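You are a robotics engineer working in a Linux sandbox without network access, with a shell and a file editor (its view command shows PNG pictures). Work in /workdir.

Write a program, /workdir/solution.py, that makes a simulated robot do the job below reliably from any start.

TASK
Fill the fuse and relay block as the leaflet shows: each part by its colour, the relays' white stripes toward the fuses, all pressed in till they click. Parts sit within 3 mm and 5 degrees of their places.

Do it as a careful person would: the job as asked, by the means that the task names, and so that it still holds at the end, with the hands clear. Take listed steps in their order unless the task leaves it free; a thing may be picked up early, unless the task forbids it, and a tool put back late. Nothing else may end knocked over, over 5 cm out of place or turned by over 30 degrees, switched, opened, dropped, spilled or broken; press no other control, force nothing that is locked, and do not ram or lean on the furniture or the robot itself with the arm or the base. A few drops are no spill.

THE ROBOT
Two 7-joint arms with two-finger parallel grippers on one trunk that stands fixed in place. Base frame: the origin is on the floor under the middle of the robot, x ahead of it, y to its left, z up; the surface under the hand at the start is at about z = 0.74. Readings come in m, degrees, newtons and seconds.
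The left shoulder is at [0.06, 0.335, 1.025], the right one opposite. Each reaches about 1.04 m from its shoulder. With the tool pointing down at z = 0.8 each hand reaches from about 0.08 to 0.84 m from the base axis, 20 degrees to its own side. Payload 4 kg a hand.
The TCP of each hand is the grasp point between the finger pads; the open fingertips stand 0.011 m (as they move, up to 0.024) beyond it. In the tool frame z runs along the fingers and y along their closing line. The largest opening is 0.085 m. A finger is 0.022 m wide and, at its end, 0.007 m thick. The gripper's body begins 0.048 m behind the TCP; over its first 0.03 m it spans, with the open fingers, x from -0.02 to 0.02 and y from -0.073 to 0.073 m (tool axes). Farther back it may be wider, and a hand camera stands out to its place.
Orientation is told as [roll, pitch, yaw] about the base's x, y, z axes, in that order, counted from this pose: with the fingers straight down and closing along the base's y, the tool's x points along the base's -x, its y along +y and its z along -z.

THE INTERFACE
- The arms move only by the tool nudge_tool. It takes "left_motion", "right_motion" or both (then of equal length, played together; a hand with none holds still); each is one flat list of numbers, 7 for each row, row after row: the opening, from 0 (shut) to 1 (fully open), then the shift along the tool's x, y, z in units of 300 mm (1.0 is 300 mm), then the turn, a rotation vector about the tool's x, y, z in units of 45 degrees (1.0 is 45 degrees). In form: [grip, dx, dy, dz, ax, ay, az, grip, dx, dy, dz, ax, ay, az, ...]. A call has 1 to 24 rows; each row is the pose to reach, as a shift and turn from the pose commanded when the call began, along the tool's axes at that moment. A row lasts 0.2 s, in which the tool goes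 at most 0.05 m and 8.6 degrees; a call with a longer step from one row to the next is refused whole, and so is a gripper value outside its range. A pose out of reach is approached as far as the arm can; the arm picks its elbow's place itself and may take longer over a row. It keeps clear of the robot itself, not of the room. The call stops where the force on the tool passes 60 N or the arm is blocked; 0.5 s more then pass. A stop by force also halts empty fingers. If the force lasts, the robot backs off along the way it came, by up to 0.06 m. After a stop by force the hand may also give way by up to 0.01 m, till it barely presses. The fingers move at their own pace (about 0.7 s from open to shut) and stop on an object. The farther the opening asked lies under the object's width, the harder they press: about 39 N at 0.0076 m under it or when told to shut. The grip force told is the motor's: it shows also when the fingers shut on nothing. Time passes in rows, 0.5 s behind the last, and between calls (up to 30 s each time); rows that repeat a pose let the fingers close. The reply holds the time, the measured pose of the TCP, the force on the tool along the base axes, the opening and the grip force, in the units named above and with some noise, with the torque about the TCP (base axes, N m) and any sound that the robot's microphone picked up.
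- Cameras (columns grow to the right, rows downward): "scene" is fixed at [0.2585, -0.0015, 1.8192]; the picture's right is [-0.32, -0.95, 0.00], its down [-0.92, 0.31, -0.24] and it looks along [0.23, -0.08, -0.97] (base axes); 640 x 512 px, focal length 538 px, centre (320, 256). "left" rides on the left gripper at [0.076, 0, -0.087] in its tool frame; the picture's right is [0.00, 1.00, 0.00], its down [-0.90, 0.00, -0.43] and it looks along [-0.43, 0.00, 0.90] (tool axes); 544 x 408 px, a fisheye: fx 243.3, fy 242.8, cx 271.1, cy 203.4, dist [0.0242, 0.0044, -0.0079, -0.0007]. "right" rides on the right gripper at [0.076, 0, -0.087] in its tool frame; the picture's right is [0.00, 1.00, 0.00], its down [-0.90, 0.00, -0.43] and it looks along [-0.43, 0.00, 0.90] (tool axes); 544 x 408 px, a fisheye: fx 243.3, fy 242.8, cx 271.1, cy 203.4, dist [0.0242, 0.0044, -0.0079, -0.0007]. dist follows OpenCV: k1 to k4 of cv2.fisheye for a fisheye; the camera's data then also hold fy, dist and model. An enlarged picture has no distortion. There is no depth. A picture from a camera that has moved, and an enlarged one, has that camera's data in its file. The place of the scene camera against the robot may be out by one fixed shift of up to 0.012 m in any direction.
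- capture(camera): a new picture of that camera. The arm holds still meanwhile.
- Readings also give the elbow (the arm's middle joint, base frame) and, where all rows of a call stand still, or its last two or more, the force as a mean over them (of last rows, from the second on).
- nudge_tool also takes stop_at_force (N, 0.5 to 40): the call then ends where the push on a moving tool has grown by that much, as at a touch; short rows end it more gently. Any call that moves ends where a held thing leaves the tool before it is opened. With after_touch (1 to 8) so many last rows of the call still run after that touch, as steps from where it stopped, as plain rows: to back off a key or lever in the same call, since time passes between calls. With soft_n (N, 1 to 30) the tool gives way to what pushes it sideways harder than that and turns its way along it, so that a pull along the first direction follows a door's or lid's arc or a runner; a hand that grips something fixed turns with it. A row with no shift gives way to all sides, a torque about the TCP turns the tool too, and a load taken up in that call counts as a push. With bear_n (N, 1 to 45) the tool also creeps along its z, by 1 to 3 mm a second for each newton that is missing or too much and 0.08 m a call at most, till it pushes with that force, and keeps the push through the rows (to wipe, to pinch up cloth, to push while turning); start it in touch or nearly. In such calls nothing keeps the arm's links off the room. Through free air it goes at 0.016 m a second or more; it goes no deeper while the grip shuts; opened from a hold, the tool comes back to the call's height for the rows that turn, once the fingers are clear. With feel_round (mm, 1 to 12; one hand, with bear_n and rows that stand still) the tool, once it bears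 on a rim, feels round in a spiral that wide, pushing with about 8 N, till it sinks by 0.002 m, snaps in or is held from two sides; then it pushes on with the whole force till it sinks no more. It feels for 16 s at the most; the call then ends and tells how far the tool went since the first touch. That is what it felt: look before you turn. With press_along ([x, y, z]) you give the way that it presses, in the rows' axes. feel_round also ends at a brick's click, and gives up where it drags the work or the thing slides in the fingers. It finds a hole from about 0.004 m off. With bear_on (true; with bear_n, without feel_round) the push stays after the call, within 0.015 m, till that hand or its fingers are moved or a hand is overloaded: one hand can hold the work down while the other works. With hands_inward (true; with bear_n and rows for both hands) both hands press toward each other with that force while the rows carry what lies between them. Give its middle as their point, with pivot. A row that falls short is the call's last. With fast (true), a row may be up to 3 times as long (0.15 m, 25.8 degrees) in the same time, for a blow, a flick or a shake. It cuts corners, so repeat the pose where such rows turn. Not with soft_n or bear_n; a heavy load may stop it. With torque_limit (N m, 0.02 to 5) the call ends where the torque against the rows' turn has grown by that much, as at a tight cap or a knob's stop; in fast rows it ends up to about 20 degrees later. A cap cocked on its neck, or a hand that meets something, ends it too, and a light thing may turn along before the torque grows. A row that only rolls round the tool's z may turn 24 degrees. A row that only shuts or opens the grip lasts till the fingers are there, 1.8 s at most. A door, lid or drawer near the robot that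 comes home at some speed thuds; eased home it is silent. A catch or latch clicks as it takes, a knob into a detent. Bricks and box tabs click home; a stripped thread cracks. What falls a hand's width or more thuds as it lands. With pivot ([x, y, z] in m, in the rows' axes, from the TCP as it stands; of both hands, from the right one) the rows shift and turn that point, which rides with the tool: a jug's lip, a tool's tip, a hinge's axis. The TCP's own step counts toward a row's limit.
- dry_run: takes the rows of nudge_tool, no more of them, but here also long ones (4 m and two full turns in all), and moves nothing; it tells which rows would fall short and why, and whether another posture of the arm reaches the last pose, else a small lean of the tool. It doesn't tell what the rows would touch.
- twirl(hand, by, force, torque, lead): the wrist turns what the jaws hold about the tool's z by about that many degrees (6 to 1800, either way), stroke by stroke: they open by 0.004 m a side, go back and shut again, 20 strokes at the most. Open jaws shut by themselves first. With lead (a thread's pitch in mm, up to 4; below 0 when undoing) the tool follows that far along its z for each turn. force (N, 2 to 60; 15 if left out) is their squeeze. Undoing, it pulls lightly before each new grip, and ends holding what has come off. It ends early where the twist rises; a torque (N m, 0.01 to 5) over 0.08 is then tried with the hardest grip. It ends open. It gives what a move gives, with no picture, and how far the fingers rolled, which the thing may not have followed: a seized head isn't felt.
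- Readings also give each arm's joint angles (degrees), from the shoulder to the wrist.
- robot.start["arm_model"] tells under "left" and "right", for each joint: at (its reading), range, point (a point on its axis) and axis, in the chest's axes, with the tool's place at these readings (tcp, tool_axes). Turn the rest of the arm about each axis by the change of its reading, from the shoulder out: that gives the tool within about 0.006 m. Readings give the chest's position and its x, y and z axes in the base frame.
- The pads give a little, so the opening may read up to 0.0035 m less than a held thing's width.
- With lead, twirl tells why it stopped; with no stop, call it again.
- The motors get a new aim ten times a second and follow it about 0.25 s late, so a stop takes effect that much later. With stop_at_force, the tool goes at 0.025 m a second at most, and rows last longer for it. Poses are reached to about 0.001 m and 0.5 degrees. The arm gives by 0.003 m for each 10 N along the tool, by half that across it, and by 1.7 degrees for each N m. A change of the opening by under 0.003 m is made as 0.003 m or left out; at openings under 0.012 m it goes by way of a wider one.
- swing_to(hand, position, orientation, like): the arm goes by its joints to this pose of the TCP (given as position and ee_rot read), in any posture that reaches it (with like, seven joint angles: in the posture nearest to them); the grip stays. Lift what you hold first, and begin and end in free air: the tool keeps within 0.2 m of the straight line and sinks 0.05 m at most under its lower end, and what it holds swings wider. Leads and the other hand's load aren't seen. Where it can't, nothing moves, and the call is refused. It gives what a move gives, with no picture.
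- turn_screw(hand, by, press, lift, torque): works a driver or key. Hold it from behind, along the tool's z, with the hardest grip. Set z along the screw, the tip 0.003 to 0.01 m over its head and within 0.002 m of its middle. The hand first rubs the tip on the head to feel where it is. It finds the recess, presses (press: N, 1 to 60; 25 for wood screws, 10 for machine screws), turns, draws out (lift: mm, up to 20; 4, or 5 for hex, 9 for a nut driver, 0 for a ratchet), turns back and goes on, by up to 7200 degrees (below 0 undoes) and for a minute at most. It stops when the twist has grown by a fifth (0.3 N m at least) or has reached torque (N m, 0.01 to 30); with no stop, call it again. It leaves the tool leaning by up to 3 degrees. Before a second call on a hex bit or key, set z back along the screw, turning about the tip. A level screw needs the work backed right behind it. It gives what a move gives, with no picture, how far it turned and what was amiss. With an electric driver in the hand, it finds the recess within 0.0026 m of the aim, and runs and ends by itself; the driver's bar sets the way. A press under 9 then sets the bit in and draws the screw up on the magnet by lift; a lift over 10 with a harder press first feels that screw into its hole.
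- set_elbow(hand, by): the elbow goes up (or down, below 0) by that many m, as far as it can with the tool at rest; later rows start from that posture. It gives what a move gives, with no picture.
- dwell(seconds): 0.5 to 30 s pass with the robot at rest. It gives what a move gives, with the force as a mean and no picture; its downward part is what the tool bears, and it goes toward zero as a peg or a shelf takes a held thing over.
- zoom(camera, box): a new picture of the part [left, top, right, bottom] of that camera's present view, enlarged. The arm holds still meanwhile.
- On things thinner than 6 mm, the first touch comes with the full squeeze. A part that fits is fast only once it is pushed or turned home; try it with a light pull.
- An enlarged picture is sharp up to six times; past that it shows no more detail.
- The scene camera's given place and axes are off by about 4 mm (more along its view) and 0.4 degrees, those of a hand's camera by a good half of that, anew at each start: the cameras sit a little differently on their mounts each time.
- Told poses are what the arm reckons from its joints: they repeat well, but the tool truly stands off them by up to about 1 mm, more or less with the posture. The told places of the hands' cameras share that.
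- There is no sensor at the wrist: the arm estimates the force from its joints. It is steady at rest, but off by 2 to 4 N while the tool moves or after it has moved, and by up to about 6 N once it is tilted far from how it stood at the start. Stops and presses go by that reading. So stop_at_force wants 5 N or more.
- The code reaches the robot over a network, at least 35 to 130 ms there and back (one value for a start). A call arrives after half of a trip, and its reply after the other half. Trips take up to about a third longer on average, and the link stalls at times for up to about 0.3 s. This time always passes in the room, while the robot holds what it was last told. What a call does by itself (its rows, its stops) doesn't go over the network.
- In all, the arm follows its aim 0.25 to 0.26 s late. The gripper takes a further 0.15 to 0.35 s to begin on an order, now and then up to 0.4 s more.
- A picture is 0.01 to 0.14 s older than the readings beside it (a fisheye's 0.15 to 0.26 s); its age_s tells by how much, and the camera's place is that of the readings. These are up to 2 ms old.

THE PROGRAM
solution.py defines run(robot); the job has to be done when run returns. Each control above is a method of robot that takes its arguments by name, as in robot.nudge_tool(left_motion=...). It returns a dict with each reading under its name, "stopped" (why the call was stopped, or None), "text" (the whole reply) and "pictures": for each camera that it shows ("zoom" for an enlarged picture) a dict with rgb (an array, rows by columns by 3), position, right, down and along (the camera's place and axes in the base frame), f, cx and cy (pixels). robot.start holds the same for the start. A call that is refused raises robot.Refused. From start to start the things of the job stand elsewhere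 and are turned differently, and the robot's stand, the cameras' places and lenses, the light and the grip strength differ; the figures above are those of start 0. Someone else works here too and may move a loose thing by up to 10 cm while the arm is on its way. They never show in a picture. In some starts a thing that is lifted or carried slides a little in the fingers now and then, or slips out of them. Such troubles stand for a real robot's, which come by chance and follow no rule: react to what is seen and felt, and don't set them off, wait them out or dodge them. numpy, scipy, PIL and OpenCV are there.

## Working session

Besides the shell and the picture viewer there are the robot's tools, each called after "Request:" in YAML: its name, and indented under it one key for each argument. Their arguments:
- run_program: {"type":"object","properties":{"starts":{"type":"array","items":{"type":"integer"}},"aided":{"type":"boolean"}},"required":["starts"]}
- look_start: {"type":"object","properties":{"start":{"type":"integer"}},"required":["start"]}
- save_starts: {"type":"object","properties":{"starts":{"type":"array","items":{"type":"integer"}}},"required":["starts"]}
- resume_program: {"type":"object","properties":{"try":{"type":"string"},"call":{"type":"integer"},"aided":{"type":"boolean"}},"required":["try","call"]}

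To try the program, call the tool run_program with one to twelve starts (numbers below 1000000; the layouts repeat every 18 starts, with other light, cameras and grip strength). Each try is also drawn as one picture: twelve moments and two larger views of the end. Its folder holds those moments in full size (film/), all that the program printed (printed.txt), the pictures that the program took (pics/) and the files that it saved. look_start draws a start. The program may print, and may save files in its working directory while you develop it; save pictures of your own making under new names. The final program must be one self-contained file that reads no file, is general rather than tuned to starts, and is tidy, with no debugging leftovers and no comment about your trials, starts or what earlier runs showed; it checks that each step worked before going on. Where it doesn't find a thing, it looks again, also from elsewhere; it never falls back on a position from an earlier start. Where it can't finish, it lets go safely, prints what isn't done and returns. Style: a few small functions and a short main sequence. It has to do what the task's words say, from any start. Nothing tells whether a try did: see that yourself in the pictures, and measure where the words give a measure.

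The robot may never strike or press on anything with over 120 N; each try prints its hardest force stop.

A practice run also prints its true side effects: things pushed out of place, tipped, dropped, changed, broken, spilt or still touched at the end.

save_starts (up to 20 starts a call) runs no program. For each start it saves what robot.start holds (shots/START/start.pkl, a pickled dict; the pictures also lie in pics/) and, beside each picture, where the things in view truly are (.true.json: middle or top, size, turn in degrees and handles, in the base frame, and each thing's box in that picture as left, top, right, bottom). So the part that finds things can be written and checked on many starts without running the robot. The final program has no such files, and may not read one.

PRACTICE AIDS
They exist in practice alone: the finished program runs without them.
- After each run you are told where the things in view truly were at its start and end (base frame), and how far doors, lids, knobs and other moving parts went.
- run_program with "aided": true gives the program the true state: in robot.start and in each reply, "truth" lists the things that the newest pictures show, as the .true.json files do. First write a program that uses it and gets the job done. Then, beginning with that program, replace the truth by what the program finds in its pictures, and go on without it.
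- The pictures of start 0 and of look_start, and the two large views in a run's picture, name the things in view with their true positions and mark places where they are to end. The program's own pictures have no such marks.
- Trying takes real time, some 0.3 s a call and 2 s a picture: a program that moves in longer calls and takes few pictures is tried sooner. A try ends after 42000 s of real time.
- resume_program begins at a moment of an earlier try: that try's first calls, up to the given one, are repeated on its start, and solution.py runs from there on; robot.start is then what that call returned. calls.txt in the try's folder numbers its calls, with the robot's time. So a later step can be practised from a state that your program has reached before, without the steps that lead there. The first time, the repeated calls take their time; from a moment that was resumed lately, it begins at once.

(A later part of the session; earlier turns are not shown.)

Request:
run_program:
  starts: [54,62]
  aided: true

```text
start 54: the program crashed; ended at 1553 s after 912 calls; force stops 0; side effects: wj plug is still touched; picture: runs/016_start54/film.png
truly, at the start (base frame, m): black cube relay middle [0.549, 0.368, 0.754], turned -132.0 degrees; blue cube relay middle [0.711, 0.345, 0.754], turned -122.0 degrees; grey cube relay middle [0.591, 0.19, 0.766], turned -91.0 degrees; black cube relay middle [0.647, 0.189, 0.766], turned -91.0 degrees; blue cube relay middle [0.646, 0.133, 0.766], turned -91.0 degrees; yellow blade fuse middle [0.536, -0.387, 0.763], turned -84.0 degrees; red blade fuse middle [0.726, -0.437, 0.744], turned -136.0 degrees; green blade fuse middle [0.697, -0.26, 0.744], turned -3.0 degrees; orange blade fuse middle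 [0.542, -0.442, 0.763], turned -84.0 degrees; yellow blade fuse middle [0.674, -0.367, 0.744], turned -1.0 degrees; blue blade fuse middle [0.46, -0.171, 0.744], turned 147.0 degrees; green cartridge fuse middle [0.501, -0.434, 0.765], turned 162.0 degrees; pink cartridge fuse middle [0.586, 0.118, 0.765], turned -12.0 degrees; yellow cartridge fuse middle [0.503, 0.095, 0.747], turned 81.0 degrees; pink cartridge fuse middle [0.438, -0.294, 0.747], turned 46.0 degrees; red cartridge fuse middle [0.479, -0.37, 0.765], turned 1.0 degrees
truly, at the end (base frame, m): black cube relay middle [0.641, -0.102, 0.793], turned -90.0 degrees; blue cube relay middle [0.641, -0.01, 0.793], turned -90.0 degrees; grey cube relay middle [0.641, -0.056, 0.793], turned -90.0 degrees; black cube relay middle [0.641, 0.036, 0.793], turned -90.0 degrees; blue cube relay middle [0.64, -0.149, 0.794], turned -91.0 degrees; yellow blade fuse middle [0.585, -0.113, 0.79], turned -90.0 degrees; red blade fuse middle [0.585, 0.001, 0.791], turned 90.0 degrees; green blade fuse middle [0.585, -0.037, 0.791], turned 90.0 degrees; orange blade fuse middle [0.585, -0.075, 0.79], turned -90.0 degrees; yellow blade fuse middle [0.585, 0.039, 0.79], turned 90.0 degrees; blue blade fuse middle [0.585, -0.151, 0.79], turned 90.0 degrees; green cartridge fuse middle [0.53, 0.036, 0.789], turned 90.0 degrees; pink cartridge fuse middle [0.531, -0.102, 0.789], turned 90.0 degrees; yellow cartridge fuse middle [0.531, -0.056, 0.789], turned 89.0 degrees; pink cartridge fuse middle [0.531, -0.01, 0.789], turned 89.0 degrees; red cartridge fuse middle [0.531, -0.148, 0.788], turned -90.0 degrees
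the black relay slipped out
Traceback (most recent call last):
  File "solution.py", line 1445, in run
    fill(place, kind)
    ~~~~^^^^^^^^^^^^^
  File "solution.py", line 1426, in fill
    work_on(place, kind)
    ~~~~~~~^^^^^^^^^^^^^
  File "solution.py", line 1411, in work_on
    return advance(place, part, number, *step)
  File "solution.py", line 1360, in advance
    clicked = insert(place, arm, part, target)
  File "solution.py", line 1284, in insert
    check_hold(arm, part)
    ~~~~~~~~~~^^^^^^^^^^^
  File "solution.py", line 1226, in check_hold
    scores = votes(part, poses, views, T[:3, 3], 0.001)[:, 0]
             ~~~~~^^^^^^^^^^^^^^^^^^^^^^^^^^^^^^^^^^^^^
  File "solution.py", line 626, in votes
    grid = level_grid(centre, count + 2 * span, pixel)
  File "solution.py", line 597, in level_grid
    return centre + np.dstack([*np.meshgrid(steps, steps), np.zeros((count, count))])
                                ~~~~~~~~~~~^^^^^^^^^^^^^^
numpy._core._exceptions._ArrayMemoryError: Unable to allocate 8.93 PiB for an array with shape (35452322, 35452322) and data type float64

start 62: the program did not end by itself; ended at 85 s after 53 calls; force stops 0; side effects: none; picture: runs/016_start62/film.png
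truly, at the start (base frame, m): black cube relay middle [0.585, 0.261, 0.766], turned -90.0 degrees; blue cube relay middle [0.641, 0.261, 0.766], turned -90.0 degrees; grey cube relay middle [0.585, 0.205, 0.766], turned -90.0 degrees; black cube relay middle [0.641, 0.205, 0.766], turned -90.0 degrees; blue cube relay middle [0.641, 0.149, 0.766], turned -90.0 degrees; yellow blade fuse middle [0.585, -0.365, 0.763], turned -90.0 degrees; red blade fuse middle [0.548, -0.488, 0.744], turned 154.0 degrees; green blade fuse middle [0.641, -0.309, 0.763], turned -90.0 degrees; orange blade fuse middle [0.585, -0.421, 0.763], turned -90.0 degrees; yellow blade fuse middle [0.641, -0.365, 0.763], turned -90.0 degrees; blue blade fuse middle [0.591, -0.246, 0.744], turned -164.0 degrees; green cartridge fuse middle [0.433, -0.399, 0.747], turned 12.0 degrees; pink cartridge fuse middle [0.606, 0.083, 0.747], turned -49.0 degrees; yellow cartridge fuse middle [0.452, 0.084, 0.747], turned 176.0 degrees; pink cartridge fuse middle [0.429, -0.293, 0.747], turned -5.0 degrees; red cartridge fuse middle [0.456, -0.335, 0.747], turned -57.0 degrees
truly, at the end (base frame, m): black cube relay middle [0.585, 0.261, 0.766], turned -90.0 degrees; blue cube relay middle [0.641, 0.261, 0.766], turned -90.0 degrees; grey cube relay middle [0.585, 0.205, 0.766], turned -90.0 degrees; black cube relay middle [0.641, 0.205, 0.766], turned -90.0 degrees; blue cube relay middle [0.641, 0.149, 0.766], turned -90.0 degrees; yellow blade fuse middle [0.585, -0.365, 0.763], turned -90.0 degrees; red blade fuse middle [0.548, -0.488, 0.744], turned 154.0 degrees; green blade fuse middle [0.641, -0.309, 0.763], turned -90.0 degrees; orange blade fuse middle [0.585, -0.421, 0.763], turned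 -90.0 degrees; yellow blade fuse middle [0.641, -0.365, 0.763], turned -90.0 degrees; blue blade fuse middle [0.591, -0.246, 0.744], turned -164.0 degrees; green cartridge fuse middle [0.433, -0.399, 0.747], turned 12.0 degrees; pink cartridge fuse middle [0.606, 0.083, 0.747], turned -49.0 degrees; yellow cartridge fuse middle [0.452, 0.084, 0.747], turned 176.0 degrees; pink cartridge fuse middle [0.429, -0.293, 0.747], turned -5.0 degrees; red cartridge fuse middle [0.456, -0.335, 0.747], turned -57.0 degrees
```

```bash
cd /workdir/runs; ls 016_start54 016_start62; cat 016_start62/log.txt; cat 016_start62/printed.txt; tail -5 016_start62/calls.txt | cut -c1-200; echo; grep -v '^   #' 016_start54/log.txt | cut -c1-220 | head -150
```

```text
016_start54:
calls.txt
film
film.png
log.txt
pics
printed.txt
shots.pkl
solution.py

016_start62:
calls.txt
film
film.png
log.txt
pics
printed.txt
solution.py
calibrated 6 [0.004 0.    0.002]
calibrated 5 [-0.002 -0.001 -0.   ]
49 76.6 s zoom
50 80.8 s nudge_tool
51 84.7 s nudge_tool
52 84.8 s zoom
53 85.0 s zoom

calibrated 6 [-0.     0.001  0.004]
calibrated 5 [0.002 0.    0.001]
survey [('black block', [0.585, -0.0559, 0.785]), ('tan tray', [0.5363, -0.3864, 0.758]), ('tan tray', [0.5924, 0.1894, 0.758]), ('white leaflet', [0.7676, -0.053, 0.74]), ('black relay', [0.6492, 0.187, 0.7715]), ('blue
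83 black relay 0 left x [0, 0] [0.649 0.187 0.772] [0.641 0.036 0.799]
 seen black relay 785 0.86 [-1.7  1.6 -0.5] [ 2.9  0.2 -0.1]
 down None [-1.2 -0.3 -0.4] [-0. -0. -0.] [ 0.5 -0.3  0.9] 0.0381
 held 626 0.85 [ 0.5 -0.1 -0.6] [-0.4 -3.6  0.6] 0.0281
 block 0.8 [0.3 0.2 0. ] [ 0.  -0.  -0.5]
 held 585 0.89 [-0.  -0.1  0.4] [-0. -0.  0.] 0.0281
 in stopped in row 7 (left hand): the force on the tool changed by as much as was asked; the commanded pose now lies on the row's line, as far along as the tool got [ 0.1 -0.2  7.9] [-0.1 -0.1  0.1] [ 1.   0.6 -0.4] 0
 held 599 0.89 [-0.3 -0.1 -0.3] [ 0.1  0.  -0. ] 0.0281
 in stopped in row 7 (left hand): the force on the tool changed by as much as was asked; the commanded pose now lies on the row's line, as far along as the tool got [-0.  -0.6  8.3] [-0.1 -0.  -0.3] [-0.2  0.6  1.4] 0
 feel .1, 68.8, -65.0]
right_elbow: [0.182, -0.3839, 1.4241]
left joints allow a turn about the tool's z of: [310.0, -80.0]
the left tool went since the first touch: [-0.0004, 0.0007, -0.0033]
chest position: [-0.0002, -0.0001, 1.0246]
chest axes: [[1.0, 0.0, 0.0003], [0.0, 1.0, 0.0], [-0.0003, 0.0, 1.0]] [-0.6  0.2  5.1] [-1.2 -0.2 -0.6]
 bear 20 [-0.4  0.2  5.1] [-1.2 -0.  -0.5] [-4.2 -0.7 19.9] 0
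 bear 35 [-0.1  0.  -0.2] [-1.  -0.1 -0.4] [-8.1  0.5 33.3] 1
 home 700 0.86 [-0.2  0.  -0.3] [-0.7 -0.1 -1.1]
189 blue relay 1 left x [1, 0] [0.715 0.347 0.754] [ 0.37  -0.15   0.754]
 seen blue relay 1019 0.93 [-0.9  2.2  0.1] [ 0.2 -2.1 -0. ]
 down None [-0.4 -0.6  0.1] [-0.1  0.1 -0.1] [-0.2 -0.1  0.4] 0.0376
 held 724 0.94 [ 0.2  0.5 -0.2] [-0.3  0.1  0.2] 0.0281
 set None [ 0.3 -0.4 -0.1] [-0.  -0.1  0.5] [ 0.3 -1.   1. ]
71 blue relay 1 right x [60, 30] [ 0.37  -0.15   0.754] [ 0.641 -0.01   0.799]
 seen blue relay 828 0.92 [ 0.4 -0.1 -0.2] [-0.1  0.1  0.9]
 down None [-0.   1.2 -0.6] [-0.1  0.2 -0.2] [ 1.  -1.7  0.2] 0.0384
 held 1248 0.82 [ 0.4 -0.2  1.4] [-0.1 -0.5  0.6] 0.0281
 block 0.79 [0.7 1.8 0. ] [ 0. -0.  0.]
 held 1278 0.85 [0.6 0.1 0. ] [-0.1 -0.   0.1] 0.0281
 in stopped in row 5 (right hand): the force on the tool changed by as much as was asked; the commanded pose now lies on the row's line, as far along as the tool got [ 0.3  0.1 13.6] [-0.1  0.  -0.2] [0.8 2.9 1.7] 0
 held 1449 0.91 [0.1 0.  0.9] [ 0.1  1.6 -0.6] 0.0281
 in stopped in row 5 (right hand): the force on the tool changed by as much as was asked; the commanded pose now lies on the row's line, as far along as the tool got [ 0.6  0.1 13. ] [ 0.1 -0.2 -0.1] [0.6 2.2 0.6] 0
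 feel 
the right tool went since the first touch: [-0.0008, -0.0042, -0.0058]
chest position: [0.0001, -0.0, 1.0247]
chest axes: [[1.0, 0.0, 0.0], [0.0, 1.0, 0.0], [0.0, 0.0, 1.0]]
stopped in row 3 (right hand): it sank and bears again, or is held from two sides; the commanded pose is now the measured one [-0.3 -4.2  7.1] [ 0.3 -0.4 -0.2]
 bear 20 [-0.1 -4.1  5.3] [ 0.6 -0.4  0. ] [-5.4 -0.3 19.7] 0
 bear 35 [ 0.  -1.7  0.2] [ 0.8 -0.6  0.2] [-7.1 -0.5 32.3] 1
 home 1299 0.89 [ 0.5 -1.3  0.7] [-3.9 -0.2  0.5]
238 grey relay 2 left x [19, 15] [0.593 0.19  0.772] [ 0.641 -0.056  0.799]
 seen grey relay 1230 0.86 [-0.8  0.6 -0.1] [ 3.8  0.2 -2. ]
 down None [ 0.3 -0.2 -0.2] [ 0.2 -0.2  0.2] [1.7 1.2 0.4] 0.0367
 held 808 0.95 [-0.1  0.4 -0.2] [-0.1 -0.1  0.3] 0.0281
 block 0.93 [ 0.4 -0.  -0. ] [-0.  -0.  -0.6]
 held 765 0.92 [0.2 0.  0.1] [0. 0. 0.] 0.0281
 in stopped in row 7 (left hand): the force on the tool changed by as much as was asked; the commanded pose now lies on the row's line, as far along as the tool got [0.1 0.3 6. ] [0.3 0.1 0.1] [0.  0.8 2.1] 0
 bear 20 [0.3 0.2 4.2] [ 0.1  0.  -0.1] [-6.3  5.2 19.1] 0
 bear 35 [ 0.2  0.3 -0.3] [-0.  -0.1 -0.1] [-12.6  10.3  34.7] 1
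 home 1060 0.9 [0.4 0.2 0.2] [ 0.1  0.1 -0.8]
327 black relay 3 left x [30, 60] [0.554 0.372 0.754] [0.41  0.    0.764]
 seen black relay 774 0.89 [-0.4 -0.7 -0.2] [ 2.3  2.1 -0.9]
 down None [-0.3  0.4  0.5] [-0.2  0.1  0.3] [1.2 1.2 1.9] 0.0376
 held 744 0.88 [-0.5  0.1  0.1] [ 0.3 -0.2  0.5] 0.0281
 set None [-0.2  0.2 -0.1] [-0.   0.1 -0.2] [-0.2  1.  -1.2]
296 black relay 3 right x [0, 0] [0.41  0.    0.764] [ 0.641 -0.102  0.799]
 seen black relay 911 0.87 [ 0.2 -0.6  0.2] [0.3 0.  0.4]
 down None [-0.8 -0.6 -0.6] [ 0.2 -0.2 -0. ] [ 1.6  1.9 -0.5] 0.0376
travel stopped in row 6 (right hand): the held thing left the tool; the commanded pose is now the measured one (array([ 0.098, -0.043, -0.054]), array([ 2.918, -1.703, 16.608])) [  9.   49.4 -43.6  70.8  33.2  75.4  21.2
!! the black relay slipped out
 seen blue relay 841 0.72 [ 0.  -1.2 -0.5] [1.9 0.9 0. ]
 seen yellow blade 613 0.74 [ 0.  -0.3 -0.1] [ 0.5 -2.7 -0.4]
 seen red blade 658 0.8 [ 0.  -0.3  0. ] [-0.5  0.1 -0.3]
 seen green blade 640 0.77 [0.  0.  0.1] [0.4 1.5 0.1]
 seen orange blade 431 0.66 [0.2 0.  0.2] [-0.4 -0.5  0.3]
 seen yellow blade 424 0.63 [ 0.  -0.   0.1] [-0.3  0.  -0.2]
 seen blue blade 595 0.77 [ 0.2  0.4 -0. ] [0.5 0.6 0.1]
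 seen green cartridge 623 0.81 [0.3 0.2 0.1] [ 1.3  0.1 -0.2]
 seen pink cartridge 580 0.72 [-0.1 -0.3 -0.1] [ 0.4  0.6 -0.2]
 seen yellow cartridge 478 0.58 [-0.6  0.6 -0.1] [-3.9  1.1 -0.5]
 seen pink cartridge 483 0.72 [ 0.4  0.5 -0.6] [0.7 0.6 0.2]
 seen red cartridge 540 0.77 [ 0.2 -0.3  0.2] [ 1.2 -0.8  0.3]
 seen white plug 864 0.76 [ 0.1  0.  -0. ] [-0.6 -0.5 -0.1]
 seen brown plug 847 0.59 [-0.8  0.1 -0.3] [0.1 0.5 1. ]
survey [('black block', [0.585, -0.0559, 0.785]), ('tan tray', [0.5928, 0.1877, 0.758]), ('tan tray', [0.5363, -0.3863, 0.758]), ('white leaflet', [0.7682, -0.054, 0.74]), ('black relay', [0.4089, -0.1763, 0.7538]), ('bl
426 black relay 3 right y [45, 45] [ 0.409 -0.176  0.754] [ 0.641 -0.102  0.799]
 seen black relay 1132 0.93 [0.5 0.1 0.4] [-0.4  0.8 -0.8]
 down None [ 0.2 -0.1 -0.4] [ 0.1 -0.  -0.1] [2.7 4.9 0.7] 0.0381
 held 491 0.88 [0.2 0.1 0.4] [-0.4  0.  -0. ] 0.0281
 block 0.95 [ 1.  -0.3 -0. ] [0. 0. 0.]
 held 444 0.81 [ 0.3  0.2 -0.6] [ 0.2 -0.  -0.1] 0.0281
 in stopped in row 7 (right hand): the force on the tool changed by as much as was asked; the commanded pose now lies on the row's line, as far along as the tool got [-0.1 -0.1  6.6] [ 0.2 -0.4  0. ] [3.  0.5 1.7] 0
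 bear 20 [-0.4 -0.2  5. ] [ 0.4 -0.8 -0.1] [-4.9  0.8 19.2] 0
 bear 35 [-0.4 -0.2  0.2] [ 0.5 -1.1 -0. ] [-7.5  0.2 34.3] 1
 home 568 0.82 [ 0.3 -0.5  0.3] [-0.5  2.3  0.2]
492 blue relay 4 right x [21, 23] [0.647 0.13  0.771] [ 0.641 -0.148  0.799]
 seen blue relay 778 0.82 [0.  1.7 0.3] [-0.3 -2.7  0.7]
 down None [ 0.4 -0.3 -0.3] [ 0.1  0.1 -0.3] [1.9 3.4 1. ] 0.0376
 held 831 0.97 [ 1.   0.6 -0.6] [1.6 1.4 0.3] 0.0284
 block 0.96 [ 0.8 -0.2  0. ] [-0.  -0.   0.1]
 held 861 0.96 [ 0.  -0.2  0.1] [ 0. -0. -0.] 0.0284
 in stopped in row 7 (right hand): the force on the tool changed by as much as was asked; the commanded pose now lies on the row's line, as far along as the tool got [-0.3  0.1  8.6] [-0.3 -0.2  0.4] [1.  2.  1.2] 0
 held 841 0.96 [-0.1  0.3  0.1] [-0.1  0.1 -0. ] 0.0281
 in stopped in row 6 (right hand): the force on the tool changed by as much as was asked; the commanded pose now lies on the row's line, as far along as the tool got [ 0.2 -0.1  7.6] [ 0.   0.2 -0.1] [0.  2.8 1.3] 0
 feel he right tool went since the first touch: [-0.0018, -0.0021, -0.0018]
chest position: [0.0001, 0.0001, 1.0247]
chest axes: [[1.0, 0.0, 0.0], [0.0, 1.0, 0.0], [0.0, 0.0, 1.0]]
stopped in row 3 (right hand): it sank and bears again, or is held from two sides; the commanded pose is now the measured one [-1.1 -1.5  6. ] [ 2.5 -1.9 -0.8]
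 bear 20 [-0.8 -1.5  5.2] [ 2.7 -2.1 -0.7] [-3.9  0.6 19.2] 0
 bear 35 [-0.9 -1.2  1.4] [ 2.8 -2.1 -0.5] [-8.6 -2.5 34.2] 1
 home 747 0.77 [0.2 0.3 1.1] [ 2.2 -4.4 -0.6]
549 yellow blade 0 right x [2, 0] [ 0.668 -0.366  0.744] [0.41  0.    0.745]
 seen yellow blade 654 0.88 [ 0.1 -0.2 -0.2] [0.5 1.5 0.1]
 down None [ 0.1 -0.2  0.6] [ 0.  -0.1  0.1] [-0.5  3.1  0.3] 0.0388
 held 543 0.96 [-0.1  0.5 -0.4] [-0.1  0.3 -0.1] 0.0284
 set None [-0.5  0.3 -0.3] [-0.1 -0.  -0. ] [0.9 2.  1.2]
416 yellow blade 0 left x [60, 30] [0.41  0.    0.745] [0.585 0.039 0.796]
 seen yellow blade 523 0.83 [-1.2  0.7 -0. ] [ 1.2 -0.9 -0.3]
 down None [-0.2  0.1 -0.1] [-0.3 -0.2 -0.2] [-0.4  0.6 -2.1] 0.0384
 held 919 0.88 [-1.5  0.2  3.2] [-0.3  2.3  0.5] 0.0284
 block 0.74 [ 0.9 -0.2  0. ] [-0.  -0.  -0.7]
 held 1238 0.86 [ 0.1 -0.1  0. ] [ 0.  -0.8 -0. ] 0.0284
 in stopped in row 6 (left hand): the force on the tool changed by as much as was asked; the commanded pose now lies on the row's line, as far along as the tool got [ 0.  -0.3 11.1] [ 0.1 -0.1 -0.3] [0.3 0.7 1.4] 0
 held 1273 0.88 [ 0.2 -0.  -0.6] [ 0.1 -3.9  0.1] 0.0284
 in stopped in row 6 (left hand): the force on the tool changed by as much as was asked; the commanded pose now lies on the row's line, as far along as the tool got [-0.3  0.2  6.3] [ 0.1  0.1 -0. ] [ 1.4 -1.6 -4.1] 0
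 bear 20 [-0.2  0.4  4.8] [-0.8 -0.2 -0.2] [-6.4  5.2 19.4] 0
 bear 35 [-0.3 -0.8 -2.3] [-1.7 -0.3 -0.6] [-11.7   6.4  33.3] 1
 home 873 0.95 [ 0.6 -0.5  0.1] [ 0.6 -0.3 -0.5]
589 red blade 1 right x [1, 0] [ 0.731 -0.433  0.745] [0.41  0.    0.745]
 seen red blade 687 0.93 [ 0.3 -0.1  0.2] [ 0.6 -0.3  0.3]
 down None [-0.1  0.4 -0.7] [-0.1  0.2 -0.2] [0.8 0.6 0.8] 0.0393
 held 533 0.94 [0.  0.1 3.4] [ 0.1 -1.4  0.1] 0.0284
 set None [ 0.4  0.  -0.1] [-0.1 -0.1 -0. ] [0.8 1.3 3.2]
644 red blade 1 left x [60, 30] [0.41  0.    0.745] [0.585 0.001 0.796]
 seen red blade 543 0.83 [0.1 0.9 0. ] [ 0.3 -0.3 -0.4]
 down None [-0.1 -0.4 -0.2] [-0.  -0.2 -0.2] [ 0.   0.5 -0.5] 0.0381
 held 1062 0.92 [-0.6  0.5 -0.1] [ 0.5 -0.6  0.4] 0.0284
 block 0.76 [ 1.  -0.3  0. ] [-0.  -0.  -0.6]
 held 1249 0.91 [ 0.6 -0.2  0.1] [-0.  -0.2 -0. ] 0.0284
 in stopped in row 6 (left hand): the force on the tool changed by as much as was asked; the commanded pose now lies on the row's line, as far along as the tool got [-0.3  0.3  9.5] [-0.  -0.4 -0.1] [-0.3 -0.3  0.8] 0
 held 1211 0.9 [-0.6 -0.1  0.3] [-0.  -0.5 -0.1] 0.0284
 in stopped in row 6 (left hand): the force on the tool changed by as much as was asked; the commanded pose now lies on the row's line, as far along as the tool got [-0.3 -0.5  8.3] [ 0.1 -0.1 -0.1] [ 0.9 -0.4 -3.4] 0
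 bear 20 [-0.5 -0.2  4.9] [-0.6 -0.3 -0.4] [-7.6  4.4 18.7] 0
 bear 35 [-0.3 -1.9 -0.6] [-1.4 -0.4 -0.8] [-11.7   6.7  32.3] 1
 home 814 0.94 [ 0.6 -0.2  1.3] [ 0.6 -0.2 -0.6]
686 green blade 2 right x [0, 0] [ 0.691 -0.259  0.745] [0.41  0.    0.745]
 seen green blade 652 0.91 [ 0.4 -0.4 -0. ] [ 0.3 -0.4 -0.2]
 down None [-0.2 -0.1  0.2] [ 0.1 -0.4 -0.3] [0.7 2.  0.7] 0.0393
 held 614 0.94 [-0.1  0.1  0.1] [-0.2  0.5  0.2] 0.0284
 set None [ 0.  -0.4  0.1] [ 0.  -0.   0.2] [-0.4  0.2  0.5]
739 green blade 2 left x [60, 30] [0.41  0.    0.745] [ 0.585 -0.037  0.796]
 seen green blade 520 0.8 [-0.9  0.5  0.1] [ 0.1 -1.  -1. ]
 down None [ 0.5  0.3 -0.7] [-0.1  0.2  0.2] [ 0.1 -0.2 -1.6] 0.0381
 held 1055 0.87 [-0.2  0.7 -0.2] [ 0.9 -0.7  0.6] 0.0284
 block 0.87 [ 0.8 -0.5  0. ] [-0.  -0.  -0.6]
 held 1107 0.9 [ 0.4 -0.3  0.3] [ 0.1 -0.2  0. ] 0.0284
 in stopped in row 6 (left hand): the force on the tool changed by as much as was asked; the commanded pose now lies on the row's line, as far along as the tool got [-0.2  0.6  8.8] [0.  0.2 0.3] [-1.1  0.6  0.4] 0
```

View /workdir/runs/016_start54/film.png

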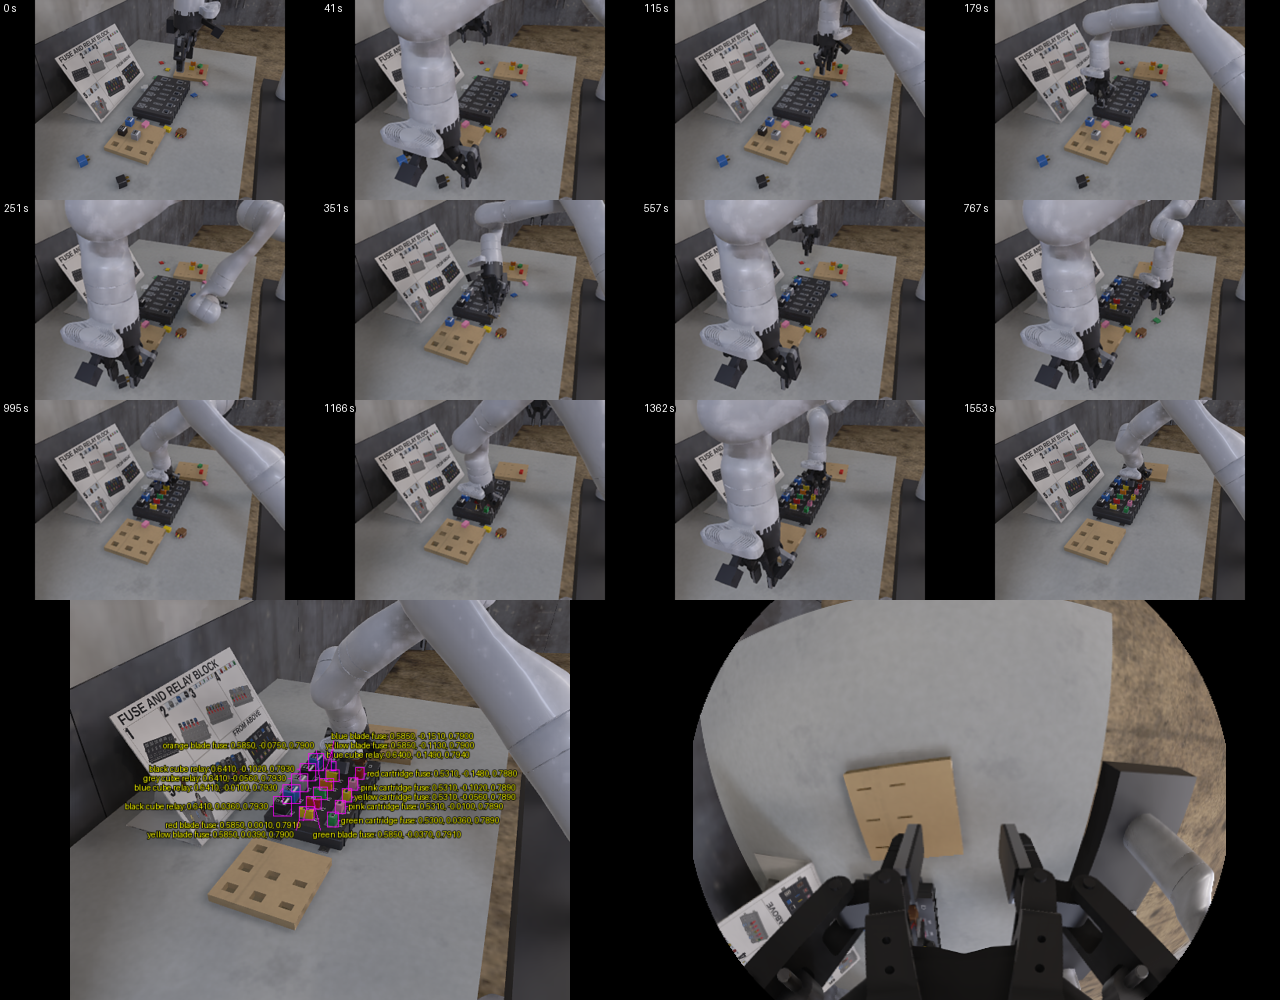

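```bash
cd /workdir/runs; grep -v '^   #' 016_start54/log.txt | grep -v '^chest\|^right_\|^left\|^the ' | sed 's/stopped in row \([0-9]*\) ([a-z]* hand): /S\1 /; s/the force on the tool changed.*tool got/F/; s/; the commanded pose is now the measured one//' | cut -c1-150 | tail -n +140
```

```text
 in S6 F [-0.2  0.6  8.8] [0.  0.2 0.3] [-1.1  0.6  0.4] 0
 held 1064 0.89 [-0.2  0.2  0.2] [-0.   0.1  0.2] 0.0284
 in S6 F [-0.1  0.2  9.4] [-0.2  0.  -0. ] [-1.  -0.7  1.5] 0
 feel 00.0]
S3 it sank and bears again, or is held from two sides [ 0.4 -0.3  5.6] [-0.8  0.6 -0.3]
 bear 20 [0.2 0.1 4.4] [-1.4  0.4 -0.6] [-7.1  6.1 20.7] 0
 bear 35 [ 0.2 -1.4 -0.2] [-1.8  0.2 -0.8] [-11.8   8.3  35. ] 1
 home 889 0.94 [ 0.7 -0.2  0.5] [ 1.   0.2 -0.6]
776 orange blade 3 right y [0, 0] [ 0.543 -0.442  0.769] [ 0.585 -0.075  0.796]
 seen orange blade 390 0.83 [-0.2 -0.5 -0.2] [ 0.  -0.4 -0.3]
 down None [-0.  -0.2 -0.1] [ 0.1  0.  -0.2] [0.8 0.7 2.3] 0.0192
 held 135 0.91 [ 0.   0.2 -0.2] [-0.2 -0.2  0.2] 0.0083
 block 0.87 [-0.2 -0.   0. ] [ 0. -0.  0.]
 held 136 0.89 [-0.1 -0.2  0.4] [ 0.2  0.1 -0. ] 0.0083
 in None [0.5 0.  6.6] [-0.1 -0.  -0.1] [-0.6  0.8 11.2] 0
 bear 20 [0.5 0.1 5.7] [-0.1 -0.  -0.1] [-3.5 -1.1 19.7] 0
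 bear 35 [0.6 0.3 0.2] [-0.1 -0.4 -0.1] [-10.2  -5.3  35.2] 1
 home 338 0.95 [ 0.4 -0.1  0.2] [ 0.1 -0.3 -0.1]
880 yellow blade 4 right y [1, 0] [ 0.536 -0.386  0.769] [ 0.585 -0.113  0.796]
 seen yellow blade 421 0.83 [-0.2 -0.4 -0.1] [-0.4 -1.1  0.4]
 down None [-0.4 -0.3  0.2] [ 0.2 -0.1  0.1] [0.8 1.2 0.9] 0.0184
 held 189 0.93 [ 0.   0.1 -0.2] [ 0.  -0.3  0.2] 0.0083
 block 0.92 [-0.2  0.   0. ] [-0. -0.  0.]
 held 187 0.88 [-0.1 -0.2  0.6] [-0.1  0.1 -0.1] 0.0083
 in S7 F [0.5 0.2 5.9] [ 0.1 -0.  -0.1] [1.5 2.  3. ] 0
 bear 20 [0.3 0.3 5.1] [ 0.  -0.1 -0.1] [-2.5 -1.5 19.5] 0
 bear 35 [ 0.3  0.4 -0.4] [ 0.  -0.3 -0.1] [-9.2 -3.1 34.9] 1
 home 403 0.95 [ 0.3 -0.1  0.1] [ 0.1 -0.4 -0. ]
839 blue blade 5 left x [9, 8] [ 0.466 -0.174  0.745] [0.41  0.    0.745]
 seen blue blade 627 0.81 [-0.2 -1.  -0.2] [ 1.2  1.2 -1.2]
 down None [ 0.2 -0.6 -0.1] [-0.  0. -0.] [-0.7 -1.   1.5] 0.0381
 held 596 0.91 [-0.7  0.7  3.7] [-0.1 -3.   0.6] 0.0284
 set None [ 0.6 -0.2 -0.3] [ 0.  -0.1  0.3] [ 0.8 -1.1  1.3]
955 blue blade 5 left x [60, 30] [0.41  0.    0.745] [ 0.585 -0.151  0.796]
 seen blue blade 530 0.82 [1.  0.4 0. ] [ 0.1 -0.7 -0.2]
 down None [ 0.3 -0.2  0.2] [0.1 0.3 0.2] [-0.3  1.  -2.6] 0.0393
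 held 1078 0.89 [-0.4  0.3  0.4] [ 0.8 -0.3  0.7] 0.0284
 block 0.88 [ 0.5 -0.1 -0. ] [ 0.  -0.  -0.7]
 held 892 0.88 [ 0.  -0.1 -0.3] [-0.1 -0.   0.1] 0.0284
 in S7 F [-0.1 -0.2  6.9] [-0.2 -0.1 -0.1] [ 1.5 -3.5 -4.1] 0
 bear 20 [-0.1  0.2  4.9] [-0.9 -0.2 -0.2] [-8.2  3.9 18.9] 0
 bear 35 [-0.  -2.2  0. ] [-1.7 -0.5 -0.6] [-11.7   7.6  34.2] 0
 touch [-0.4  0.5  2.8] [ 0.3  0.1 -0.2] [0.1 1.1 1.3]
 press [-0.1  0.9  1.1] [ 0.5 -0.2 -0.2] [-13.2  -3.9  44.2] 1
 home 547 0.86 [0.9 0.6 0.5] [-0.3  1.4  0.1]
1020 green cartridge 0 right y [60, 30] [ 0.501 -0.434  0.765] [0.531 0.036 0.789]
 seen green cartridge 530 0.92 [-1.  -0.3 -0.3] [-0.1 -0.2 -0.4]
 down None [-0.1 -0.5  0.1] [-0.3 -0.1 -0.1] [ 1.7 -2.4 -0.7] 0.0281
 held 1046 0.95 [-1.   0.2  2.5] [1.4 5.6 0.1] 0.018
 block 0.68 [ 1.9 -0.1  0. ] [ 0.   0.  -0.2]
 held 1233 0.93 [ 1.1 -0.4 -1.4] [0.9 0.7 0.2] 0.018
 in S5 F [ 0.4 -0.1 11.3] [ 0.  -0.1 -0.1] [1.5 0.5 1.6] 0
 held 1264 0.94 [0.2 0.2 0.3] [0.3 0.1 0.2] 0.018
 in S7 F [-1.7 -0.3  7.1] [ 0.3 -0.2 -0.3] [1.8 0.6 1. ] 0
 bear 20 [-1.6 -0.3  6.7] [ 0.4 -0.8 -0.5] [-5.2 -3.3 19.8] 0
 bear 35 [0.5 0.1 1. ] [ 0.3 -1.8 -0.7] [-7.2 -7.3 34.2] 1
 home 678 0.92 [-0.4 -0.4  0.3] [1.1 4.6 0.9]
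1074 pink cartridge 1 right y [31, 60] [ 0.439 -0.294  0.748] [ 0.41  -0.15   0.755]
 seen pink cartridge 526 0.64 [-0.1  0.7  0.1] [-0.3 -0.7  0.4]
 down None [ 0.3 -0.3 -0.3] [-0.2 -0.1  0.1] [0.6 3.4 1. ] 0.0281
 held 476 0.84 [0.1 0.5 0.4] [-0.7  1.  -0.9] 0.018
 set None [0.2 0.4 0.3] [-0. -0. -0.] [ 2.7 -3.1  0. ]
1009 pink cartridge 1 left x [0, 0] [ 0.41  -0.15   0.755] [ 0.531 -0.01   0.789]
 seen pink cartridge 425 0.84 [ 0.7  1.2 -0.3] [-0.1  0.2 -0.7]
 down None [ 0.   0.6 -0.4] [-0.2  0.1  0.1] [-0.2  0.1  0. ] 0.0252
 held 407 0.84 [0.4 0.4 0. ] [ 0.5  0.6 -0.6] 0.0151
 block 0.91 [0.4 0.  0. ] [ 0.  -0.  -0.6]
 held 433 0.86 [-0.3  0.1  0.2] [ 0.2 -0.5  0.2] 0.0151
 in None [ 0.2 -0.2  5.2] [-0.3 -0.  -0.3] [-0.7  0.3  7.8] 0
 bear 20 [ 0.3 -0.3 -0.4] [-0.2 -0.  -0.3] [-4.5  2.9 19.9] 1
 home 462 0.91 [ 0.  -0.1 -0.4] [ 0.4 -0.7 -2.2]
1159 yellow cartridge 2 left z [18, 15] [0.504 0.096 0.747] [ 0.37  -0.3    0.748]
 seen yellow cartridge 516 0.76 [-0.  -1.3 -0.9] [ 3.1 -0.2 -0.1]
 down None [-0.4  0.3  0.3] [0.1 0.3 0.1] [ 1.  -0.9  0.2] 0.0388
 held 665 0.95 [0.3 0.9 0.1] [-0.7  0.1  0.7] 0.0287
 new target [0.41  0.3   0.748]
 held 169 0.89 [ 0.1 -0.2 -0.3] [ 0.1 -0.4 -0. ] 0.0287
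 set None [ 0.4 -0.3 -0.9] [-0.2 -0.  -0.1] [ 0.8 -1.1  1.6]
1120 yellow cartridge 2 right y [60, 30] [0.41  0.3   0.748] [ 0.531 -0.056  0.789]
 seen yellow cartridge 575 0.91 [ 1.   1.4 -0.1] [0.5 0.2 0.6]
 down None [ 0.2 -0.2  0.4] [-0.2 -0.1  0. ] [2.6 4.5 0.5] 0.0287
 held 1038 0.95 [ 0.4 -0.3 -0.5] [-1.3  0.3 -0.4] 0.018
 block 0.78 [1.7 0.  0. ] [-0.  0. -0.]
 held 1031 0.96 [ 0.   0.2 -0. ] [-0.4 -0.  -0.3] 0.018
 in S7 F [-0.2  0.1  6.3] [ 0.  -0.1  0.1] [ 2.  -0.4  1.8] 0
 bear 20 [-0.3 -0.1  5.1] [ 0.2 -0.7 -0.1] [-2.5 -3.7 19.9] 0
 bear 35 [ 0.3 -0.1 -0. ] [ 0.5 -1.2 -0.3] [-8.5 -5.4 36.8] 1
 home 582 0.92 [ 0.   0.2 -0.3] [-0.4  6.2 -1.2]
1219 pink cartridge 3 left y [23, 68] [0.587 0.119 0.766] [0.37  0.15  0.755]
 seen pink cartridge 693 0.9 [-1.4  0.3 -0.4] [-0.1  0.2  0.1]
 down None [-0.3  0.5 -0.5] [0.2 0.3 0. ] [-0.4 -0.1 -1.4] 0.0275
 held 455 0.84 [-0.1  1.4  0.6] [-0.4  0.7  0.3] 0.018
 set None [0.4 0.4 0.1] [ 0.1 -0.1 -0. ] [ 1.  -0.1 -0.5]
1276 pink cartridge 3 right x [0, 0] [0.37  0.15  0.755] [ 0.531 -0.102  0.789]
 seen pink cartridge 412 0.82 [ 1.1  1.4 -0.2] [ 0.  -0.1  0.5]
 down None [-0.2  0.2 -0.2] [0.1 0.1 0.1] [1.3 0.1 0.3] 0.0236
 held 445 0.89 [-1.4 -0.2  2.3] [-0.9  3.4  0.1] 0.0148
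 block 0.96 [ 0.5 -0.1 -0. ] [ 0. -0.  0.]
 held 479 0.92 [ 0.1  0.1 -0.4] [-0.3 -0.4 -0. ] 0.0148
 in S8 F [ 0.1 -1.1  3.9] [ 0.1  0.  -0.1] [-0.1 -1.2  0.8] 0
 bear 20 [ 0.2 -1.2  1.9] [ 0.1 -0.1 -0.1] [-4.3 -4.1 19.6] 0
 bear 35 [-0.  -1.2 -2. ] [ 0.4 -0.4 -0.1] [-8.4 -6.5 36.1] 1
 home 459 0.89 [0.6 0.5 0.2] [-1.8  0.5  0.2]
1364 red cartridge 4 right y [68, 22] [ 0.479 -0.37   0.765] [ 0.531 -0.148  0.789]
 seen red cartridge 428 0.94 [ 1.   0.7 -0.1] [ 0.1 -0.7 -0.3]
 down None [-0.4 -0.4  0.2] [ 0.2 -0.1 -0.1] [2.1 3.8 2.5] 0.0275
 held 587 0.91 [-2.  -0.   3.3] [0.9 3.9 0.1] 0.018
 block 0.84 [-0.3  0.2  0. ] [-0.  -0.   0.2]
 held 709 0.9 [-0.3 -0.2  0.6] [-0.   0.5  0.3] 0.018
 in S6 F [-0.1 -0.   9.2] [-0.2  0.1  0. ] [1.3 1.5 0.7] 0
 held 692 0.89 [-0.1 -0.2  0.3] [-0.1  0.2 -0. ] 0.018
 in S6 F [ 0.4 -0.1  8.7] [ 0.1 -0.4  0.3] [0.9 2.  0. ] 0
 feel 
S3 it sank and bears again, or is held from two sides [-3.9  0.   3.5] [-0.8  0.7 -0. ]
 bear 20 [-3.7  0.5  2.6] [-1.   1.3 -0.1] [-2.7 -1.4 19.3] 0
 bear 35 [-3.5  0.5  1.1] [-1.   1.6 -0.1] [-4.8 -1.6 35.2] 0
 touch [-1.2 -0.1  6.5] [-0.2  0.  -0.1] [1.9 0.4 0.2]
 press [-1.1 -0.4  0.8] [-0.1 -0.3 -0.1] [-11.9  -5.4  43.5] 1
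 home 378 0.91 [ 0.7  0.  -0.1] [0.  0.1 0.1]
1437 white plug 0 right x [0, 0] [ 0.7   -0.141  0.75 ] [0.37 0.15 0.75]
 seen white plug 893 0.87 [ 0.3 -0.5  0.3] [-0.1 -0.1 -0.3]
 down None [-0.6  0.3  0.1] [0.3 0.1 0.5] [ 1.4  0.6 -1.1] 0.0452
 held 381 0.78 [-0.7 -0.4  0.3] [-0.1  0.1 -0.6] 0.036
 set None [0.6 0.1 0.1] [ 0.2 -0.1 -0.3] [ 1.4  1.  -1. ]
1467 white plug 0 right x [60, 30] [0.37 0.15 0.75] [ 0.625 -0.199  0.798]
 seen white plug 614 0.82 [0.8 0.8 0.3] [0.4 0.  0.1]
 down None [-0.5  0.4 -0.2] [ 0.1  0.  -0.3] [1.3 5.3 0.5] 0.0467
 held 864 0.82 [-0.2  0.2  0.1] [ 0.4 -0.   0.1] 0.036
 block 0.79 [0.6 1.5 0. ] [-0.  -0.   0.1]
 held 738 0.81 [ 0.  -0.3  0.3] [-0.1  0.1 -0. ] 0.036
 in S7 F [ 0.4 -0.7  6.2] [-0.2 -0.   0.1] [1.7 0.4 0.9] 0
 bear 20 [ 0.4 -0.5  1.8] [ 0.1 -0.2  0.2] [-3.1 -2.  14. ] 1
 home 704 0.97 [0.9 0.5 0.9] [ 0.3 -0.1  0.5]
1322 brown plug 1 left x [53, 37] [0.447 0.099 0.75 ] [ 0.545 -0.199  0.798]
 seen brown plug 1096 0.83 [-0.4 -1.2  0.4] [-0.1 -1.4 -0.5]
 down None [-0.   0.5  0.2] [-0.2  0.1  0. ] [ 1.4 -1.3  0. ] 0.0456
 held 5550 0.91 [ 0.2  0.3 -0.3] [0.5 0.1 0.3] 0.036
 block 0.91 [ 0.6 -0.4 -0. ] [ 0.  -0.  -0.5]
```

```bash
free -m; cat /sys/fs/cgroup/memory.max /sys/fs/cgroup/memory.peak /sys/fs/cgroup/memory.events 2>/dev/null; nproc; ps aux --sort=-rss | head -5 | cut -c1-200; df -h /workdir /tmp | cat; du -sh /workdir/runs/016*
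```

```text
               total        used        free      shared  buff/cache   available
Mem:            3984         277        3772          13         118        3707
Swap:              0           0           0
2
USER       PID %CPU %MEM    VSZ   RSS TTY      STAT START   TIME COMMAND
root         1  0.2  0.3  65580 13268 ?        S<Ll 03:13   0:44 /process_api --firecracker-init --addr 0.0.0.0:2024 --max-ws-buffer-size 32768 --block-local-connections --log-vsock-port 5002 --contro
agent     4625  0.0  0.1   7112  4236 ?        R    08:36   0:00 ps aux --sort=-rss
agent      450  0.0  0.0   6332  3840 ?        Ss   03:13   0:00 bash /dev/fd/3
Filesystem      Size  Used Avail Use% Mounted on
/dev/vda        252G  3.0G   79G   4% /
/dev/vda        252G  3.0G   79G   4% /
83M	/workdir/runs/016_start54
19M	/workdir/runs/016_start62
```

```bash
cd /workdir/runs/016_start62/pics; ls | tr '\n' ' ' | head -c 700; echo; cat 064_zoom.json; echo; cat 000_left.json; cat /workdir/dev/r12.sh; cat /workdir/dev/t12.py; cat /workdir/dev/t1.py
```

```text
000_left.json 000_left.png 000_right.json 000_right.png 000_scene.json 000_scene.png 008_zoom.json 008_zoom.png 009_zoom.json 009_zoom.png 010_zoom.json 010_zoom.png 013_zoom.json 013_zoom.png 014_zoom.json 014_zoom.png 015_zoom.json 015_zoom.png 017_zoom.json 017_zoom.png 018_zoom.json 018_zoom.png 019_zoom.json 019_zoom.png 022_zoom.json 022_zoom.png 023_zoom.json 023_zoom.png 024_zoom.json 024_zoom.png 028_zoom.json 028_zoom.png 029_zoom.json 029_zoom.png 030_zoom.json 030_zoom.png 032_zoom.json 032_zoom.png 033_zoom.json 033_zoom.png 034_zoom.json 034_zoom.png 037_zoom.json 037_zoom.png 038_zoom.json 038_zoom.png 039_zoom.json 039_zoom.png 041_zoom.json 041_zoom.png 042_zoom.json 042_zoo
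{"position": [0.4188, -0.0345, 1.0314], "right": [0.3435, 0.9392, 0.0007], "down": [0.8483, -0.3106, 0.4288], "along": [0.403, -0.1467, -0.9034], "f": 680.9, "cx": 53.2, "cy": 214.8, "age_s": 0.251}
{"position": [0.4147, 0.2349, 1.0795], "right": [0.0005, 1.0, -0.002], "down": [0.9026, 0.0005, 0.4306], "along": [0.4306, -0.002, -0.9026], "f": 243.3, "cx": 271.1, "cy": 203.4, "fy": 242.8, "dist": [0.0242, 0.0044, -0.0079, -0.0007], "model": "fisheye", "age_s": 0.26}export OMP_NUM_THREADS=1 OPENBLAS_NUM_THREADS=1; (python t12.py 0 1 2 3 4 5 6 7 8 > /tmp/a.txt 2>&1 & python t12.py 9 10 11 12 13 14 15 16 17 > /tmp/b.txt 2>&1; wait); cat /tmp/a.txt /tmp/b.txt | grep -v ^relay
exec(open('measure.py').read())
import time,sys,types
F=pickle.load(open('fixed2.pkl','rb'))
def tl(T): return f"{np.degrees(np.arccos(-T[2,2])):.0f}"
for kind in PLAN:
    t0=time.time(); g=grasps_of(kind); print(kind,len(g.poses),len(g.samples),round(time.time()-t0,1),end='; ')
print()
for k in map(int,sys.argv[1:]):
    st=pickle.load(open(__import__('glob').glob(f'/workdir/runs/01[34]_start{18+k}/survey.pkl')[0],'rb'))['start']
    arms=[types.SimpleNamespace(name=n,chain=Chain(st['arm_model'][n],pose(np.array(st['chest axes']).T,st['chest position']))) for n in('left','right')]
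    fx=[Thing(*t) for t in F[k][0]]; parts=[Thing(*t) for t in pickle.load(open(f'parts/parts{k}.pkl','rb'))]; t0=time.time(); out=[]
    for kind in PLAN:
        for n,p in enumerate([p for p in parts if p.kind==kind]):
            seats=seats_of(kind,n,fx[0]); s=p.colour[:3]+kind[0]+':'
            for i in range(4):
                c,A,j,T,done=plan(p,seats,arms,fx+[q for q in parts if q is not p],F[k][1])
                if not np.isfinite(c): s+='NONE'; break
                G=grasps_of(kind).poses[j]; s+=f"{A.name[0]}{'xyz'[np.abs(G[:3,1]).argmax()]}{tl(p.pose@G)}>{tl(T@G)}({c:.0f})"; p.pose=T
                if done: break
            p.pose=seats[0]; out.append(s)
    print(k,round(time.time()-t0),'s',' '.join(out),flush=True)
exec(open('measure.py').read())
import time
out={}
for k in range(18):
    vs,_=survey(k); things=[]; print(k,end=' '); t0=time.time(); table=find_table(vs)
    for kind,colour in (('block','black'),('tray','tan'),('tray','tan'),('leaflet','white')):
        t=Thing(kind,colour); a=find_fixture(t,vs,table,things); things.append(t)
        print(a*1,end=" ")
    print([round(-outside(table,np.array(p)),2) for p in ((.3,0,0),(.4,.55,0),(.4,-.55,0),(.9,.55,0),(.9,-.55,0))],round(time.time()-t0,1)) if 0 else print([round(-outside(table,np.array(p)),2) for p in ((.3,0,0),(.4,.55,0),(.4,-.55,0),(.8,.55,0),(.8,-.55,0))])
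    out[k]=[(t.kind,t.colour,t.pose) for t in things],table
pickle.dump(out,open('fixed2.pkl','wb'))
```

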